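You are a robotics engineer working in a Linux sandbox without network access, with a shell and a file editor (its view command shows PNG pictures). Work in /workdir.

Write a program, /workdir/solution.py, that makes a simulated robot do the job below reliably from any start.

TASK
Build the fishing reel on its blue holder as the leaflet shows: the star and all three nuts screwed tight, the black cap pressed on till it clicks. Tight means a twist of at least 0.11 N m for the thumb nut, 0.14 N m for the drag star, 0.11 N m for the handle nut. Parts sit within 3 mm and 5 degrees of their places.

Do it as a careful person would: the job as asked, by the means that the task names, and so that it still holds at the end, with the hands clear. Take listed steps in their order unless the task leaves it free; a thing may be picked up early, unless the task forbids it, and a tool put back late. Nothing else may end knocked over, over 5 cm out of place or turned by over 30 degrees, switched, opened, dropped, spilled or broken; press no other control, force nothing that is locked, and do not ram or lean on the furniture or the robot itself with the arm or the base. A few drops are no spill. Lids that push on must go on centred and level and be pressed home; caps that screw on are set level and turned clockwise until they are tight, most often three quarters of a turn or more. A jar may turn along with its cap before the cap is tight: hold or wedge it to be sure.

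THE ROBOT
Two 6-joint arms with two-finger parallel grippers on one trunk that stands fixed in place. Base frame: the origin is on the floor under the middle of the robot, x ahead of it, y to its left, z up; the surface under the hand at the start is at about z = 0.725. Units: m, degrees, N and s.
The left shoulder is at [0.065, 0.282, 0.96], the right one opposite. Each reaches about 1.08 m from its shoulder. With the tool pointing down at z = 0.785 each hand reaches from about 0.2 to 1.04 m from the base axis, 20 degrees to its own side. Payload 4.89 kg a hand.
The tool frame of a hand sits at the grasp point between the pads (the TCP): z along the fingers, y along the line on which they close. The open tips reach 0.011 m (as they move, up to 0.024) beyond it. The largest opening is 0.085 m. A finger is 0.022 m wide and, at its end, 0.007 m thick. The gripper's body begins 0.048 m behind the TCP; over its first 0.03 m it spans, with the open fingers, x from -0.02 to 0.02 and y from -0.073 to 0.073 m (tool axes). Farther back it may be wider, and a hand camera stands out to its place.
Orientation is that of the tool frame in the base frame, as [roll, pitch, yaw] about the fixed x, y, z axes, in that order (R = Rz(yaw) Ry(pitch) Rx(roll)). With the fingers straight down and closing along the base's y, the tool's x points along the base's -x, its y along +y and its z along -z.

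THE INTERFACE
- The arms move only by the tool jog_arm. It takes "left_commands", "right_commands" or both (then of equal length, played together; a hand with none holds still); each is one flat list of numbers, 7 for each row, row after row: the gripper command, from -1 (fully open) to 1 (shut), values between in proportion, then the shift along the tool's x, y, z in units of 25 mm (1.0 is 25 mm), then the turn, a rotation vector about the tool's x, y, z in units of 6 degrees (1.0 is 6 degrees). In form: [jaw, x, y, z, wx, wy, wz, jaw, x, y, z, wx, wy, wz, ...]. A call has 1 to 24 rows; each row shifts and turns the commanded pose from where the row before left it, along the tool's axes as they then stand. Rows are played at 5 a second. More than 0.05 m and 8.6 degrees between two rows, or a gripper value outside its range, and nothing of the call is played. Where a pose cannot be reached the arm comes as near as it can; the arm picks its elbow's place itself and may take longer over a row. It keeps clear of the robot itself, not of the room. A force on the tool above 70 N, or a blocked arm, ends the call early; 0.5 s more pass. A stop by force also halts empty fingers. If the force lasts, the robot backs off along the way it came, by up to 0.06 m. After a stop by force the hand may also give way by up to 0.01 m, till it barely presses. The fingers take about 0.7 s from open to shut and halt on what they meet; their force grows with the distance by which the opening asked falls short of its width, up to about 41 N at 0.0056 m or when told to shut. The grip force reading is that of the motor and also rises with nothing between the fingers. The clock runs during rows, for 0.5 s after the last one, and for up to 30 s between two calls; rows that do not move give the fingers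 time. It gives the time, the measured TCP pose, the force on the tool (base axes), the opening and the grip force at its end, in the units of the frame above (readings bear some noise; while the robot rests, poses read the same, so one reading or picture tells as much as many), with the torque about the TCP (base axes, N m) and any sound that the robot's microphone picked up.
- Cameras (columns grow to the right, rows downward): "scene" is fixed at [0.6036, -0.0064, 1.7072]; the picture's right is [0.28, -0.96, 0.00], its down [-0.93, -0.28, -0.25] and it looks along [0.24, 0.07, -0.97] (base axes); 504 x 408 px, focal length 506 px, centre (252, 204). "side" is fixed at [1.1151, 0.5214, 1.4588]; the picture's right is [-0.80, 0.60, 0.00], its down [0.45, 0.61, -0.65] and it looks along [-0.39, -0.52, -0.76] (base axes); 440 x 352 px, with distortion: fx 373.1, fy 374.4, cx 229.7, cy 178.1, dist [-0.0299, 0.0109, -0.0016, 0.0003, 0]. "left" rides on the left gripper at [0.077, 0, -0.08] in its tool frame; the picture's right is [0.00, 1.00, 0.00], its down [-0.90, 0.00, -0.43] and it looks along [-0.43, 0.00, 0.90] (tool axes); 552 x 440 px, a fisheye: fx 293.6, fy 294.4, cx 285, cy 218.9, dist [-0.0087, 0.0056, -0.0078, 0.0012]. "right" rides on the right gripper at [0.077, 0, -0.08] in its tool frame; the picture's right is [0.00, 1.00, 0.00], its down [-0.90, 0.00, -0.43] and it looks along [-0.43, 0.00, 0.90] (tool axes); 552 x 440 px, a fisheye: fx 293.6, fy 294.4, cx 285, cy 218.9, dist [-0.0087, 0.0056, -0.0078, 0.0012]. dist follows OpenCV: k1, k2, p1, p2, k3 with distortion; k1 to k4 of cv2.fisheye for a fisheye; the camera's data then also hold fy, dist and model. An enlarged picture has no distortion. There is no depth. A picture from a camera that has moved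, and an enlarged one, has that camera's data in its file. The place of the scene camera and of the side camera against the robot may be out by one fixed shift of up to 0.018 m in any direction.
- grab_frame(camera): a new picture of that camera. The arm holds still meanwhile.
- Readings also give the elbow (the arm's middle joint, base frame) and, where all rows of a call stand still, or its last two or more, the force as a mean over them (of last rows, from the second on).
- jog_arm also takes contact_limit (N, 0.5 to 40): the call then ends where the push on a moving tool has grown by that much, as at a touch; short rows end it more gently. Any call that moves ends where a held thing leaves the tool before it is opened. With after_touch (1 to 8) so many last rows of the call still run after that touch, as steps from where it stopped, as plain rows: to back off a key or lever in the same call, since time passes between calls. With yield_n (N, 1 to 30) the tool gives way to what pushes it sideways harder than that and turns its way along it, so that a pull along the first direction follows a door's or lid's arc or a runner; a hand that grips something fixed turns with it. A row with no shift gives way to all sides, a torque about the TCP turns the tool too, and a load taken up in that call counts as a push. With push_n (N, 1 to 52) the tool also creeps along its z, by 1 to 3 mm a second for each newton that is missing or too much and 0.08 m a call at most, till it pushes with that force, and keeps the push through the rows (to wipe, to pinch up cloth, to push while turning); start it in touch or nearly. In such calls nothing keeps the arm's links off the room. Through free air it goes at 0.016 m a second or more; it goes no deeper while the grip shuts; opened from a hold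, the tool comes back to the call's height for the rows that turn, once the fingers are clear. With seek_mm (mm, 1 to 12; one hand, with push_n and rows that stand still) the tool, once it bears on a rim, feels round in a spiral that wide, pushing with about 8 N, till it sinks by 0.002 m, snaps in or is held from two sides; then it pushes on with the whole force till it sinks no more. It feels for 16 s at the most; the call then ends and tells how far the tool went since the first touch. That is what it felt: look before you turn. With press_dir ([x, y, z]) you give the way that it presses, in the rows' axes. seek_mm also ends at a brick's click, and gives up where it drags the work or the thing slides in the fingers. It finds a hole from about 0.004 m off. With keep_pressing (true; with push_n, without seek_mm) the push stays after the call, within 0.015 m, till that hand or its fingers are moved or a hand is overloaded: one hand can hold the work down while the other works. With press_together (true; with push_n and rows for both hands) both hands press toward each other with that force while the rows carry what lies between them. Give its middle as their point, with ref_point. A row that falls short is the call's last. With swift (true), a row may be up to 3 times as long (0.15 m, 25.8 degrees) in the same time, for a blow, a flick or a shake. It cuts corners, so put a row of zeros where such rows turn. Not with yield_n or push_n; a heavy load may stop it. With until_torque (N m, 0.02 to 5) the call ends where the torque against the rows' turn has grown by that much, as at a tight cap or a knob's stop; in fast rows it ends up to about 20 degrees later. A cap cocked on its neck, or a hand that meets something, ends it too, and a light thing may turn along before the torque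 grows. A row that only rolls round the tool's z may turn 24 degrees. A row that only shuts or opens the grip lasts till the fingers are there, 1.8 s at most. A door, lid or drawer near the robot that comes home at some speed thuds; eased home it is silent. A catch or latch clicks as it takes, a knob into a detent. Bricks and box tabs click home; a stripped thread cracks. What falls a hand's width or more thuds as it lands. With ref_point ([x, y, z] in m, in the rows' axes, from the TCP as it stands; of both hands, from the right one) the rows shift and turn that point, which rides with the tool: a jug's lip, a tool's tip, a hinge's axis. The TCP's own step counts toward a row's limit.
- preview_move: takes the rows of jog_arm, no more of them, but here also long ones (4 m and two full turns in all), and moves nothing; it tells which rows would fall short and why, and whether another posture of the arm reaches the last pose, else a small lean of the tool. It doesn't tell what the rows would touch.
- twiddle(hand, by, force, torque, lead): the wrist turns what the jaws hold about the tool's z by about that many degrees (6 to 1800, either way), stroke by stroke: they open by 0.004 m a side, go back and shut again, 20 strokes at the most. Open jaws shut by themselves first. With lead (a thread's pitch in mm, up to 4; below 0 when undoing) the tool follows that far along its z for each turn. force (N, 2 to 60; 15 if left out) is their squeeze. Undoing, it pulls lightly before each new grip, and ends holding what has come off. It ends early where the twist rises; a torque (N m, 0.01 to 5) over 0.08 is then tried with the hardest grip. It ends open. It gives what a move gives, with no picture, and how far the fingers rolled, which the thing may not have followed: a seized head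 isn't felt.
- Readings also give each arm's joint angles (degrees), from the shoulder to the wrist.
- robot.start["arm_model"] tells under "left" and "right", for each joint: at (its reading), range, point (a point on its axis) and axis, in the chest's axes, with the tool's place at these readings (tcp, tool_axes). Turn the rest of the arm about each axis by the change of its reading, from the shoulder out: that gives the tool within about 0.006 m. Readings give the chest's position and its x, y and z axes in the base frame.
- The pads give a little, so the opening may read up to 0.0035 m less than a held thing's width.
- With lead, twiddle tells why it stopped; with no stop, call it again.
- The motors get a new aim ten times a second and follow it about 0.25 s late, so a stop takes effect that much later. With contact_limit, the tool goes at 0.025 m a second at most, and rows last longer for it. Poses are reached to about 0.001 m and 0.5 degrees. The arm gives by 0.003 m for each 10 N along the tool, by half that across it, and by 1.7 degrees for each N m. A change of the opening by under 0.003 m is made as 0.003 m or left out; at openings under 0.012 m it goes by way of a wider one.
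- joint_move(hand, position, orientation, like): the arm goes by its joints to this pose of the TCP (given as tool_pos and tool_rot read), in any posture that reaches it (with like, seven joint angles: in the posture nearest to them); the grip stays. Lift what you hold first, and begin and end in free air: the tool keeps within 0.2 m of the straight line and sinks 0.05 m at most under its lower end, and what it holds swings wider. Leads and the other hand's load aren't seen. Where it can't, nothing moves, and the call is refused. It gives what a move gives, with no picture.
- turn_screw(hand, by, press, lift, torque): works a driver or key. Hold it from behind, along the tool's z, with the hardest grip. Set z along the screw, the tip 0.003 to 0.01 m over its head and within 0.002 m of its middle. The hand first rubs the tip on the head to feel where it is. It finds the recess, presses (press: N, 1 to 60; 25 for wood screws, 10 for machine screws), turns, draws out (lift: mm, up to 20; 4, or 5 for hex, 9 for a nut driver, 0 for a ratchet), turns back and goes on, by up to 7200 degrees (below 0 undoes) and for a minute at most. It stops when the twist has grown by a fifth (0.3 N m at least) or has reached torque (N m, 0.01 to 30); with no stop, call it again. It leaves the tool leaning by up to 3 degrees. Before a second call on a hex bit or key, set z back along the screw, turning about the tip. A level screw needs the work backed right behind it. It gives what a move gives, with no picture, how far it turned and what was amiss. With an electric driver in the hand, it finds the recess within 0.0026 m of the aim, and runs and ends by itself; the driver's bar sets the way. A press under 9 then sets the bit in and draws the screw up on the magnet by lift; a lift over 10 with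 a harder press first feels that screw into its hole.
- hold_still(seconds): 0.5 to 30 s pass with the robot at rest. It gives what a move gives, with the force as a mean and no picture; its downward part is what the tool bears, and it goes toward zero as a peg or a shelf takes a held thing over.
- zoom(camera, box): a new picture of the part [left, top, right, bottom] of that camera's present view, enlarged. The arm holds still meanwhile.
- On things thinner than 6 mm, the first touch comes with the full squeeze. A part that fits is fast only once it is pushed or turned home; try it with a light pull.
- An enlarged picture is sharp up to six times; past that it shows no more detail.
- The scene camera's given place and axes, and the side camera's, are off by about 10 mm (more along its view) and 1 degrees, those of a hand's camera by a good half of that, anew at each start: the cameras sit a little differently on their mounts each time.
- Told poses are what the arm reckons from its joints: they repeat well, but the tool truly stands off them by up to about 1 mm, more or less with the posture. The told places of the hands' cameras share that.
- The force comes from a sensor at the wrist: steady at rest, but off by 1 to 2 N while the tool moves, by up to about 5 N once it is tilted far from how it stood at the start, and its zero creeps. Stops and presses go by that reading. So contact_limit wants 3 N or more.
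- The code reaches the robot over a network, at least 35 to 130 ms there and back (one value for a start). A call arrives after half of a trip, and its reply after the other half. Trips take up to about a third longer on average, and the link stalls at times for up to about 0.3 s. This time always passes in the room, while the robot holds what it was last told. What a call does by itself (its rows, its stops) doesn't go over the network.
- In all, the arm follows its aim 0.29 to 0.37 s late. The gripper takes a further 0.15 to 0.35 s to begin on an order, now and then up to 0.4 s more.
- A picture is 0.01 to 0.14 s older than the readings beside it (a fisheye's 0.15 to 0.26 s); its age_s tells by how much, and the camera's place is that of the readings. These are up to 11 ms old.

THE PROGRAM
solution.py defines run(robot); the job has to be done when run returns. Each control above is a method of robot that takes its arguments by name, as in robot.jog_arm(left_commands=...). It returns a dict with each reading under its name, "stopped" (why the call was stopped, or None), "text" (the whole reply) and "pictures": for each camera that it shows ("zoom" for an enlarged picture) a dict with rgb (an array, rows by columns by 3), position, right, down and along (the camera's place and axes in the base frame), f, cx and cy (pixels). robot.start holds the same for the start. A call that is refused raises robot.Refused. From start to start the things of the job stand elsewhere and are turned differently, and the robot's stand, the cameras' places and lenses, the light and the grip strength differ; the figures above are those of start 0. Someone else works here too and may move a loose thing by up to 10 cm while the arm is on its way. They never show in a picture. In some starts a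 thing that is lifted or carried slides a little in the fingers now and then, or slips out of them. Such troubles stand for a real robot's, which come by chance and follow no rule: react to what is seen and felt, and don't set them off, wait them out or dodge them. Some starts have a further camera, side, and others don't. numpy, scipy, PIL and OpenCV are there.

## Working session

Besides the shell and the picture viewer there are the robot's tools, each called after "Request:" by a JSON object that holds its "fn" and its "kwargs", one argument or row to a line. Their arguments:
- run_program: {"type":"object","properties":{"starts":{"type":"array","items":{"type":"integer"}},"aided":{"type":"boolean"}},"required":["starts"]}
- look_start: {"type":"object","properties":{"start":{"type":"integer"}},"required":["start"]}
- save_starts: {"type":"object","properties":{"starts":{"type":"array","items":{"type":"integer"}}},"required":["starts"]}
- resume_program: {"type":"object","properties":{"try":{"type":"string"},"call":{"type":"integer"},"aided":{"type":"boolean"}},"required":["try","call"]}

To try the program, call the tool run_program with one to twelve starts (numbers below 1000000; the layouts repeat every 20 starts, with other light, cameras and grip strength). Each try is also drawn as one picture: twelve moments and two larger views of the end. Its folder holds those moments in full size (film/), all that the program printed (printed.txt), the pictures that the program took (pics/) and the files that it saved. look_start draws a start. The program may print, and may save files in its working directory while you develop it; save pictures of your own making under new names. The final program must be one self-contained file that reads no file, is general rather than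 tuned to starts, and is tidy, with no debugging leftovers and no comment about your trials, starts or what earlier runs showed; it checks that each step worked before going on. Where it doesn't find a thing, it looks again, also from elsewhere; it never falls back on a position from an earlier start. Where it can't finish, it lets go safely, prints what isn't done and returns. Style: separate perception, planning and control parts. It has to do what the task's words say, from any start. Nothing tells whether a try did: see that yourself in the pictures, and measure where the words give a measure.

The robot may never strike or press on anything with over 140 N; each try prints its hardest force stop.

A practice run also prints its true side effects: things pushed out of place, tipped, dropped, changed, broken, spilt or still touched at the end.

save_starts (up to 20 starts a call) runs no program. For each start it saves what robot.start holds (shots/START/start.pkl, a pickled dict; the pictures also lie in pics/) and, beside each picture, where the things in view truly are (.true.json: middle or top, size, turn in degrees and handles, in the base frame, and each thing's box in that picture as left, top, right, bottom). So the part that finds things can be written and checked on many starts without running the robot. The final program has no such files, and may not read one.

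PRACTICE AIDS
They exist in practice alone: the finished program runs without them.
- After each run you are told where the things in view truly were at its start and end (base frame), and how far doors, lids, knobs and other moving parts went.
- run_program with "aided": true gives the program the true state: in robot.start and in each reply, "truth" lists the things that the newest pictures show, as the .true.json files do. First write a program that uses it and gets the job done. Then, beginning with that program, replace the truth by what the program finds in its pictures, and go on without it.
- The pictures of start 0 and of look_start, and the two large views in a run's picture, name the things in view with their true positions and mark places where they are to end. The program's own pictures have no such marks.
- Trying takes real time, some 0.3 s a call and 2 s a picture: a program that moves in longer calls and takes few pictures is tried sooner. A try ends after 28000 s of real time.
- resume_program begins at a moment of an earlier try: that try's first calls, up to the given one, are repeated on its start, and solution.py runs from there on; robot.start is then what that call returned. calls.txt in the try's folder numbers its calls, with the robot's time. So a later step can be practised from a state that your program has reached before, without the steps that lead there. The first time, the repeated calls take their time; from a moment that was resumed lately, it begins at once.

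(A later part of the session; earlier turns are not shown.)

Request:
{"fn": "run_program", "kwargs": {
  "starts": [21,22,24,25,26,28,31,33,37],
  "aided": true
}}

```text
start 21: the program ran to its end; ended at 767 s after 644 calls; force stops 0; side effects: none; picture: runs/019_start21/film.png
truly, at the start (base frame, m): braid spool middle [0.855, 0.125, 0.765], turned -90.0 degrees; drive plate middle [0.85, 0.241, 0.786], turned -90.0 degrees; pinion middle [0.881, -0.061, 0.744], turned 129.0 degrees; ratchet wheel middle [0.76, 0.18, 0.745], turned -90.0 degrees; main gear middle [0.76, 0.255, 0.747], turned -90.0 degrees; carbon washer middle [0.68, 0.27, 0.746], turned -90.0 degrees; steel washer middle [0.68, 0.146, 0.746], turned -90.0 degrees; carbon washer middle [0.68, 0.208, 0.746], turned -90.0 degrees; steel washer middle [0.68, 0.084, 0.746], turned -90.0 degrees; spacer sleeve middle [0.866, -0.001, 0.747], turned 53.0 degrees; side cover middle [0.848, -0.131, 0.757], turned -90.0 degrees; crank handle middle [0.875, -0.292, 0.751], turned 14.0 degrees; thumb nut middle [0.662, -0.175, 0.743], turned 59.0 degrees; thumb nut middle [0.689, -0.058, 0.743], turned -84.0 degrees; spool cap middle [0.713, -0.205, 0.744], turned -83.0 degrees; drag star middle [0.76, -0.205, 0.746], turned -90.0 degrees
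truly, at the end (base frame, m): braid spool middle [0.791, 0.119, 0.765], turned 148.0 degrees; drive plate middle [0.746, 0.006, 0.769], turned -7.0 degrees; pinion middle [0.919, -0.033, 0.731], turned 98.0 degrees; ratchet wheel middle [0.764, 0.098, 0.74], turned 134.0 degrees; main gear middle [0.717, 0.074, 0.743], turned 7.0 degrees; carbon washer middle [0.68, 0.27, 0.746], turned -90.0 degrees; steel washer middle [0.68, 0.146, 0.746], turned -90.0 degrees; carbon washer middle [0.733, 0.099, 0.738], turned -112.0 degrees; steel washer middle [0.793, -0.021, 0.762], turned -31.0 degrees; spacer sleeve middle [0.863, 0.0, 0.747], turned 34.0 degrees; side cover middle [0.824, -0.052, 0.782], turned -107.0 degrees; crank handle middle [0.875, -0.292, 0.751], turned 14.0 degrees; thumb nut middle [0.795, -0.025, 0.769], turned 63.0 degrees; thumb nut middle [0.615, 0.001, 0.732], turned -84.0 degrees; spool cap middle [0.725, -0.047, 0.744], turned 148.0 degrees; drag star middle [0.771, -0.086, 0.742], turned -64.0 degrees

start 22: the program ran to its end; ended at 649 s after 686 calls; force stops 0; side effects: none; picture: runs/019_start22/film.png
truly, at the start (base frame, m): braid spool middle [0.816, 0.099, 0.765], turned 20.0 degrees; drive plate middle [0.85, 0.242, 0.786], turned -90.0 degrees; pinion middle [0.723, 0.136, 0.744], turned 10.0 degrees; ratchet wheel middle [0.76, 0.18, 0.745], turned -90.0 degrees; main gear middle [0.76, 0.255, 0.747], turned -90.0 degrees; carbon washer middle [0.68, 0.27, 0.746], turned -90.0 degrees; steel washer middle [0.68, 0.146, 0.746], turned -90.0 degrees; carbon washer middle [0.68, 0.208, 0.746], turned -90.0 degrees; steel washer middle [0.68, 0.084, 0.746], turned -90.0 degrees; spacer sleeve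 middle [0.721, 0.096, 0.747], turned -154.0 degrees; side cover middle [0.848, -0.145, 0.757], turned 105.0 degrees; crank handle middle [0.852, -0.307, 0.751], turned 149.0 degrees; thumb nut middle [0.871, -0.04, 0.743], turned -137.0 degrees; thumb nut middle [0.713, 0.037, 0.743], turned 1.0 degrees; spool cap middle [0.739, -0.104, 0.744], turned 48.0 degrees; drag star middle [0.76, -0.205, 0.746], turned -90.0 degrees
truly, at the end (base frame, m): braid spool middle [0.841, 0.19, 0.765], turned -107.0 degrees; drive plate middle [0.703, 0.05, 0.748], turned -108.0 degrees; pinion middle [0.674, 0.124, 0.743], turned 55.0 degrees; ratchet wheel middle [0.772, 0.015, 0.764], turned 148.0 degrees; main gear middle [0.756, 0.091, 0.742], turned 73.0 degrees; carbon washer middle [0.68, 0.27, 0.746], turned -90.0 degrees; steel washer middle [0.68, 0.147, 0.746], turned -95.0 degrees; carbon washer middle [0.719, 0.065, 0.738], turned -55.0 degrees; steel washer middle [0.732, 0.04, 0.75], turned -122.0 degrees; spacer sleeve middle [0.656, 0.124, 0.747], turned 167.0 degrees; side cover middle [0.848, -0.146, 0.757], turned 107.0 degrees; crank handle middle [0.827, -0.271, 0.746], turned 158.0 degrees; thumb nut middle [0.813, -0.015, 0.767], turned -163.0 degrees; thumb nut middle [0.716, 0.037, 0.743], turned 2.0 degrees; spool cap middle [0.739, -0.15, 0.744], turned -172.0 degrees; drag star middle [0.771, -0.135, 0.742], turned -82.0 degrees

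start 24: the program ran to its end; ended at 682 s after 646 calls; force stops 0; side effects: none; picture: runs/019_start24/film.png
truly, at the start (base frame, m): braid spool middle [0.855, 0.225, 0.765], turned -90.0 degrees; drive plate middle [0.85, 0.341, 0.786], turned -90.0 degrees; pinion middle [0.666, -0.018, 0.744], turned 97.0 degrees; ratchet wheel middle [0.76, 0.28, 0.745], turned -90.0 degrees; main gear middle [0.76, 0.355, 0.747], turned -90.0 degrees; carbon washer middle [0.68, 0.37, 0.746], turned -90.0 degrees; steel washer middle [0.68, 0.246, 0.746], turned -90.0 degrees; carbon washer middle [0.68, 0.308, 0.746], turned -90.0 degrees; steel washer middle [0.68, 0.184, 0.746], turned -90.0 degrees; spacer sleeve middle [0.702, 0.128, 0.747], turned -38.0 degrees; side cover middle [0.874, -0.008, 0.757], turned -91.0 degrees; crank handle middle [0.751, -0.18, 0.751], turned 9.0 degrees; thumb nut middle [0.692, -0.058, 0.743], turned 173.0 degrees; thumb nut middle [0.72, 0.207, 0.743], turned -169.0 degrees; spool cap middle [0.709, -0.114, 0.744], turned -99.0 degrees; drag star middle [0.76, -0.105, 0.746], turned -90.0 degrees
truly, at the end (base frame, m): braid spool middle [0.874, 0.224, 0.765], turned -10.0 degrees; drive plate middle [0.85, 0.342, 0.786], turned -90.0 degrees; pinion middle [0.741, 0.011, 0.744], turned 20.0 degrees; ratchet wheel middle [0.782, 0.117, 0.774], turned -151.0 degrees; main gear middle [0.785, 0.123, 0.766], turned -148.0 degrees; carbon washer middle [0.68, 0.37, 0.746], turned -90.0 degrees; steel washer middle [0.68, 0.246, 0.746], turned -90.0 degrees; carbon washer middle [0.743, 0.176, 0.738], turned -124.0 degrees; steel washer middle [0.705, 0.161, 0.738], turned -78.0 degrees; spacer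 sleeve middle [0.726, 0.147, 0.745], turned -58.0 degrees; side cover middle [0.85, 0.027, 0.763], turned -88.0 degrees; crank handle middle [0.776, -0.027, 0.751], turned 54.0 degrees; thumb nut middle [0.787, 0.214, 0.744], turned 157.0 degrees; thumb nut middle [0.736, 0.308, 0.744], turned 84.0 degrees; spool cap middle [0.751, -0.006, 0.744], turned 65.0 degrees; drag star middle [0.774, -0.003, 0.752], turned -124.0 degrees

start 25: the program ran to its end; ended at 599 s after 467 calls; force stops 0; side effects: none; picture: runs/019_start25/film.png
truly, at the start (base frame, m): braid spool middle [0.855, 0.125, 0.765], turned -90.0 degrees; drive plate middle [0.85, 0.242, 0.786], turned -90.0 degrees; pinion middle [0.863, 0.027, 0.744], turned -55.0 degrees; ratchet wheel middle [0.76, 0.18, 0.745], turned -90.0 degrees; main gear middle [0.76, 0.255, 0.747], turned -90.0 degrees; carbon washer middle [0.68, 0.27, 0.746], turned -90.0 degrees; steel washer middle [0.68, 0.146, 0.746], turned -90.0 degrees; carbon washer middle [0.68, 0.208, 0.746], turned -90.0 degrees; steel washer middle [0.68, 0.084, 0.746], turned -90.0 degrees; spacer sleeve middle [0.838, 0.074, 0.747], turned -110.0 degrees; side cover middle [0.862, -0.164, 0.757], turned 154.0 degrees; crank handle middle [0.794, -0.308, 0.751], turned -14.0 degrees; thumb nut middle [0.735, 0.13, 0.743], turned 42.0 degrees; thumb nut middle [0.872, -0.08, 0.743], turned -101.0 degrees; spool cap middle [0.894, -0.252, 0.744], turned 77.0 degrees; drag star middle [0.76, -0.205, 0.746], turned -90.0 degrees
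truly, at the end (base frame, m): braid spool middle [0.856, 0.126, 0.765], turned -90.0 degrees; drive plate middle [0.788, 0.086, 0.792], turned -77.0 degrees; pinion middle [0.935, 0.136, 0.731], turned -174.0 degrees; ratchet wheel middle [0.781, 0.021, 0.764], turned -144.0 degrees; main gear middle [0.758, 0.084, 0.742], turned -108.0 degrees; carbon washer middle [0.68, 0.27, 0.746], turned -90.0 degrees; steel washer middle [0.68, 0.146, 0.746], turned -90.0 degrees; carbon washer middle [0.674, 0.041, 0.738], turned -132.0 degrees; steel washer middle [0.68, 0.084, 0.746], turned -94.0 degrees; spacer sleeve middle [0.838, 0.074, 0.747], turned -110.0 degrees; side cover middle [0.817, -0.078, 0.771], turned -135.0 degrees; crank handle middle [0.776, -0.086, 0.751], turned 55.0 degrees; thumb nut middle [0.748, 0.062, 0.743], turned 66.0 degrees; thumb nut middle [0.932, -0.043, 0.732], turned 71.0 degrees; spool cap middle [0.893, -0.149, 0.744], turned 134.0 degrees; drag star middle [0.76, -0.205, 0.746], turned -90.0 degrees

start 26: the program ran to its end; ended at 551 s after 437 calls; force stops 0; side effects: none; picture: runs/019_start26/film.png
truly, at the start (base frame, m): braid spool middle [0.855, 0.125, 0.765], turned -90.0 degrees; drive plate middle [0.85, 0.241, 0.786], turned -90.0 degrees; pinion middle [0.759, 0.087, 0.744], turned -176.0 degrees; ratchet wheel middle [0.76, 0.18, 0.745], turned -90.0 degrees; main gear middle [0.76, 0.255, 0.747], turned -90.0 degrees; carbon washer middle [0.68, 0.27, 0.746], turned -90.0 degrees; steel washer middle [0.68, 0.146, 0.746], turned -90.0 degrees; carbon washer middle [0.68, 0.208, 0.746], turned -90.0 degrees; steel washer middle [0.68, 0.084, 0.746], turned -90.0 degrees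; spacer sleeve middle [0.695, -0.015, 0.747], turned 31.0 degrees; side cover middle [0.838, -0.152, 0.757], turned 88.0 degrees; crank handle middle [0.871, -0.288, 0.751], turned 61.0 degrees; thumb nut middle [0.723, 0.113, 0.743], turned -168.0 degrees; thumb nut middle [0.698, -0.115, 0.743], turned -65.0 degrees; spool cap middle [0.769, -0.301, 0.744], turned -88.0 degrees; drag star middle [0.76, -0.205, 0.746], turned -90.0 degrees
truly, at the end (base frame, m): braid spool middle [0.855, 0.125, 0.765], turned -90.0 degrees; drive plate middle [0.759, 0.058, 0.774], turned -37.0 degrees; pinion middle [0.759, 0.087, 0.744], turned -176.0 degrees; ratchet wheel middle [0.76, 0.18, 0.745], turned -90.0 degrees; main gear middle [0.804, 0.102, 0.742], turned 32.0 degrees; carbon washer middle [0.68, 0.27, 0.746], turned -90.0 degrees; steel washer middle [0.715, 0.03, 0.742], turned 55.0 degrees; carbon washer middle [0.719, 0.132, 0.745], turned -104.0 degrees; steel washer middle [0.68, 0.084, 0.746], turned -90.0 degrees; spacer sleeve middle [0.591, -0.139, 0.733], turned 146.0 degrees; side cover middle [0.81, -0.059, 0.792], turned -6.0 degrees; crank handle middle [0.805, -0.143, 0.746], turned 66.0 degrees; thumb nut middle [0.723, 0.113, 0.743], turned -168.0 degrees; thumb nut middle [0.705, -0.108, 0.744], turned -44.0 degrees; spool cap middle [0.778, -0.145, 0.744], turned 77.0 degrees; drag star middle [0.774, -0.082, 0.745], turned -115.0 degrees

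start 28: the program ran to its end; ended at 610 s after 551 calls; force stops 0; side effects: reel ratchet on the floor; picture: runs/019_start28/film.png
truly, at the start (base frame, m): braid spool middle [0.905, 0.075, 0.765], turned -90.0 degrees; drive plate middle [0.9, 0.191, 0.786], turned -90.0 degrees; pinion middle [0.813, 0.034, 0.744], turned -105.0 degrees; ratchet wheel middle [0.81, 0.13, 0.745], turned -90.0 degrees; main gear middle [0.81, 0.205, 0.747], turned -90.0 degrees; carbon washer middle [0.73, 0.22, 0.746], turned -90.0 degrees; steel washer middle [0.73, 0.096, 0.746], turned -90.0 degrees; carbon washer middle [0.73, 0.158, 0.746], turned -90.0 degrees; steel washer middle [0.73, 0.034, 0.746], turned -90.0 degrees; spacer sleeve middle [0.731, -0.152, 0.747], turned 19.0 degrees; side cover middle [0.97, -0.322, 0.755], turned -95.0 degrees; crank handle middle [0.816, -0.352, 0.751], turned 89.0 degrees; thumb nut middle [0.794, -0.14, 0.743], turned -162.0 degrees; thumb nut middle [0.762, -0.063, 0.743], turned 2.0 degrees; spool cap middle [0.9, -0.209, 0.744], turned 157.0 degrees; drag star middle [0.81, -0.255, 0.746], turned -90.0 degrees
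truly, at the end (base frame, m): braid spool middle [0.881, 0.061, 0.765], turned -106.0 degrees; drive plate middle [0.816, -0.019, 0.775], turned -11.0 degrees; pinion middle [0.813, 0.034, 0.744], turned -105.0 degrees; ratchet wheel middle [-0.119, -1.977, 0.013], turned -104.0 degrees; main gear middle [0.855, -0.036, 0.766], turned -67.0 degrees; carbon washer middle [0.73, 0.22, 0.746], turned -90.0 degrees; steel washer middle [0.73, 0.096, 0.746], turned -90.0 degrees; carbon washer middle [0.787, 0.042, 0.738], turned -73.0 degrees; steel washer middle [0.791, -0.014, 0.748], turned -54.0 degrees; spacer sleeve middle [0.777, -0.113, 0.747], turned -17.0 degrees; side cover middle [0.918, -0.216, 0.757], turned -150.0 degrees; crank handle middle [0.834, -0.167, 0.751], turned 84.0 degrees; thumb nut middle [0.794, -0.14, 0.743], turned -162.0 degrees; thumb nut middle [0.769, -0.061, 0.744], turned 106.0 degrees; spool cap middle [0.883, -0.154, 0.744], turned 174.0 degrees; drag star middle [0.824, -0.131, 0.758], turned -111.0 degrees

start 31: the program ran to its end; ended at 676 s after 741 calls; force stops 0; side effects: none; picture: runs/019_start31/film.png
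truly, at the start (base frame, m): braid spool middle [0.844, 0.082, 0.765], turned -90.0 degrees; drive plate middle [0.85, 0.191, 0.786], turned -90.0 degrees; pinion middle [0.923, -0.123, 0.732], turned 10.0 degrees; ratchet wheel middle [0.76, 0.13, 0.745], turned -90.0 degrees; main gear middle [0.76, 0.205, 0.747], turned -90.0 degrees; carbon washer middle [0.68, 0.22, 0.746], turned -90.0 degrees; steel washer middle [0.68, 0.096, 0.746], turned -90.0 degrees; carbon washer middle [0.68, 0.158, 0.746], turned -90.0 degrees; steel washer middle [0.68, 0.034, 0.746], turned -90.0 degrees; spacer sleeve middle [0.808, -0.138, 0.747], turned 95.0 degrees; side cover middle [0.856, -0.242, 0.757], turned 150.0 degrees; crank handle middle [0.801, -0.389, 0.747], turned -100.0 degrees; thumb nut middle [0.678, -0.09, 0.743], turned -90.0 degrees; thumb nut middle [0.684, -0.043, 0.743], turned -23.0 degrees; spool cap middle [0.722, -0.329, 0.744], turned -156.0 degrees; drag star middle [0.76, -0.255, 0.746], turned -90.0 degrees
truly, at the end (base frame, m): braid spool middle [0.844, 0.083, 0.765], turned -90.0 degrees; drive plate middle [0.802, 0.024, 0.799], turned -80.0 degrees; pinion middle [0.893, 0.018, 0.743], turned 178.0 degrees; ratchet wheel middle [0.781, 0.039, 0.74], turned -115.0 degrees; main gear middle [0.783, -0.03, 0.766], turned -125.0 degrees; carbon washer middle [0.748, 0.035, 0.738], turned -123.0 degrees; steel washer middle [0.68, 0.096, 0.746], turned -90.0 degrees; carbon washer middle [0.68, 0.158, 0.746], turned -90.0 degrees; steel washer middle [0.736, 0.01, 0.744], turned -126.0 degrees; spacer sleeve middle [0.807, -0.134, 0.747], turned 102.0 degrees; side cover middle [0.815, -0.135, 0.763], turned -140.0 degrees; crank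 handle middle [0.745, -0.157, 0.75], turned -88.0 degrees; thumb nut middle [0.668, -0.072, 0.743], turned -126.0 degrees; thumb nut middle [0.712, -0.057, 0.743], turned -159.0 degrees; spool cap middle [0.741, -0.176, 0.744], turned -142.0 degrees; drag star middle [0.766, -0.215, 0.742], turned -91.0 degrees

start 33: the program ran to its end; ended at 637 s after 598 calls; force stops 0; side effects: reel nut1 on the floor; reel spool was dropped, not set down; reel plate was dropped, not set down; reel cover was dropped, not set down; reel gear was dropped, not set down; picture: runs/019_start33/film.png
truly, at the start (base frame, m): braid spool middle [0.835, 0.073, 0.765], turned -124.0 degrees; drive plate middle [0.85, 0.191, 0.786], turned -90.0 degrees; pinion middle [0.884, -0.133, 0.744], turned -21.0 degrees; ratchet wheel middle [0.76, 0.13, 0.745], turned -90.0 degrees; main gear middle [0.76, 0.205, 0.747], turned -90.0 degrees; carbon washer middle [0.68, 0.22, 0.746], turned -90.0 degrees; steel washer middle [0.68, 0.096, 0.746], turned -90.0 degrees; carbon washer middle [0.68, 0.158, 0.746], turned -90.0 degrees; steel washer middle [0.68, 0.034, 0.746], turned -90.0 degrees; spacer sleeve middle [0.687, -0.165, 0.747], turned -124.0 degrees; side cover middle [0.751, -0.359, 0.757], turned -11.0 degrees; crank handle middle [0.905, -0.347, 0.751], turned -160.0 degrees; thumb nut middle [0.713, -0.007, 0.743], turned 93.0 degrees; thumb nut middle [0.687, -0.097, 0.743], turned -107.0 degrees; spool cap middle [0.818, -0.178, 0.744], turned 146.0 degrees; drag star middle [0.76, -0.255, 0.746], turned -90.0 degrees
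truly, at the end (base frame, m): braid spool middle [0.806, 0.118, 0.765], turned 155.0 degrees; drive plate middle [0.642, -0.024, 0.745], turned 104.0 degrees; pinion middle [0.874, -0.091, 0.743], turned 72.0 degrees; ratchet wheel middle [0.774, 0.03, 0.74], turned 71.0 degrees; main gear middle [0.785, -0.014, 0.766], turned -140.0 degrees; carbon washer middle [0.764, -0.029, 0.768], turned -127.0 degrees; steel washer middle [0.732, 0.012, 0.738], turned -115.0 degrees; carbon washer middle [0.68, 0.158, 0.746], turned -90.0 degrees; steel washer middle [0.677, 0.036, 0.749], turned -90.0 degrees; spacer sleeve middle [0.695, -0.186, 0.745], turned -162.0 degrees; side cover middle [0.776, -0.226, 0.758], turned 63.0 degrees; crank handle middle [0.858, -0.193, 0.746], turned -122.0 degrees; thumb nut middle [0.714, -0.008, 0.743], turned 100.0 degrees; thumb nut middle [0.095, -1.239, 0.007], turned 153.0 degrees; spool cap middle [0.882, -0.216, 0.744], turned -108.0 degrees; drag star middle [0.76, -0.255, 0.746], turned -93.0 degrees

start 37: the program ran to its end; ended at 598 s after 546 calls; force stops 0; side effects: none; picture: runs/019_start37/film.png
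truly, at the start (base frame, m): braid spool middle [0.905, 0.025, 0.765], turned -90.0 degrees; drive plate middle [0.9, 0.141, 0.786], turned -90.0 degrees; pinion middle [0.878, -0.029, 0.744], turned 80.0 degrees; ratchet wheel middle [0.81, 0.08, 0.745], turned -90.0 degrees; main gear middle [0.81, 0.155, 0.747], turned -90.0 degrees; carbon washer middle [0.73, 0.17, 0.746], turned -90.0 degrees; steel washer middle [0.73, 0.046, 0.746], turned -90.0 degrees; carbon washer middle [0.73, 0.108, 0.746], turned -90.0 degrees; steel washer middle [0.73, -0.016, 0.746], turned -90.0 degrees; spacer sleeve middle [0.792, 0.029, 0.747], turned 33.0 degrees; side cover middle [0.905, -0.226, 0.757], turned -73.0 degrees; crank handle middle [0.807, -0.41, 0.751], turned -173.0 degrees; thumb nut middle [0.724, -0.092, 0.743], turned 95.0 degrees; thumb nut middle [0.811, -0.188, 0.743], turned 85.0 degrees; spool cap middle [0.973, -0.302, 0.737], turned -94.0 degrees; drag star middle [0.81, -0.305, 0.746], turned -90.0 degrees
truly, at the end (base frame, m): braid spool middle [0.776, 0.082, 0.765], turned 71.0 degrees; drive plate middle [0.861, -0.019, 0.789], turned -90.0 degrees; pinion middle [0.891, -0.036, 0.745], turned 162.0 degrees; ratchet wheel middle [0.811, 0.08, 0.745], turned -99.0 degrees; main gear middle [0.825, -0.006, 0.742], turned -90.0 degrees; carbon washer middle [0.73, 0.17, 0.746], turned -90.0 degrees; steel washer middle [0.73, 0.046, 0.746], turned -90.0 degrees; carbon washer middle [0.82, -0.046, 0.747], turned -51.0 degrees; steel washer middle [0.789, -0.074, 0.748], turned -39.0 degrees; spacer sleeve middle [0.753, 0.109, 0.747], turned 57.0 degrees; side cover middle [0.903, -0.275, 0.757], turned 175.0 degrees; crank handle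 middle [0.847, -0.234, 0.746], turned -117.0 degrees; thumb nut middle [0.743, -0.092, 0.743], turned 109.0 degrees; thumb nut middle [0.811, -0.188, 0.743], turned 85.0 degrees; spool cap middle [0.973, -0.302, 0.737], turned -94.0 degrees; drag star middle [0.83, -0.188, 0.75], turned -73.0 degrees
```

```bash
cd /workdir; ls; wc -l src/*.py
```

```text
dev
pics
runs
shots
solution.py
src
src_bak_ctx4
src_bak_ctx5
start0
tmp
   94 src/00_head.py
  198 src/10_solids.py
   96 src/20_shapes.py
   90 src/25_steps.py
  171 src/30_fit.py
   32 src/35_track.py
  166 src/40_survey.py
   94 src/45_bench.py
  304 src/50_plan.py
  236 src/60_control.py
  378 src/70_job.py
 1859 total
# NOTES (dev)
Leaflet order: 1 frame (already on holder) 2 spool 3 drive plate (shaft toward -y, studs at +-x) 4 ratchet (drive shaft)+pinion (centre shaft)
5 main gear 6 carbon 7 steel 8 carbon 9 steel washer 10 sleeve 11 cover 12 two thumb nuts 13 black cap (click) 14 star (screw) 15 crank 16 blue nut.
Leaflet 'from above': crank drawn along y (same dir as centre->drive shaft).
Truth lists do not include the blue nut or the holder. Board top z=0.737, table 0.725. Board offset varies in 0.05 steps, never turned.
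Fixed on pegs: plate, gear, ratchet, washers, star. Others are scattered (may be on table or tilted over the board edge), or on their own peg.
```

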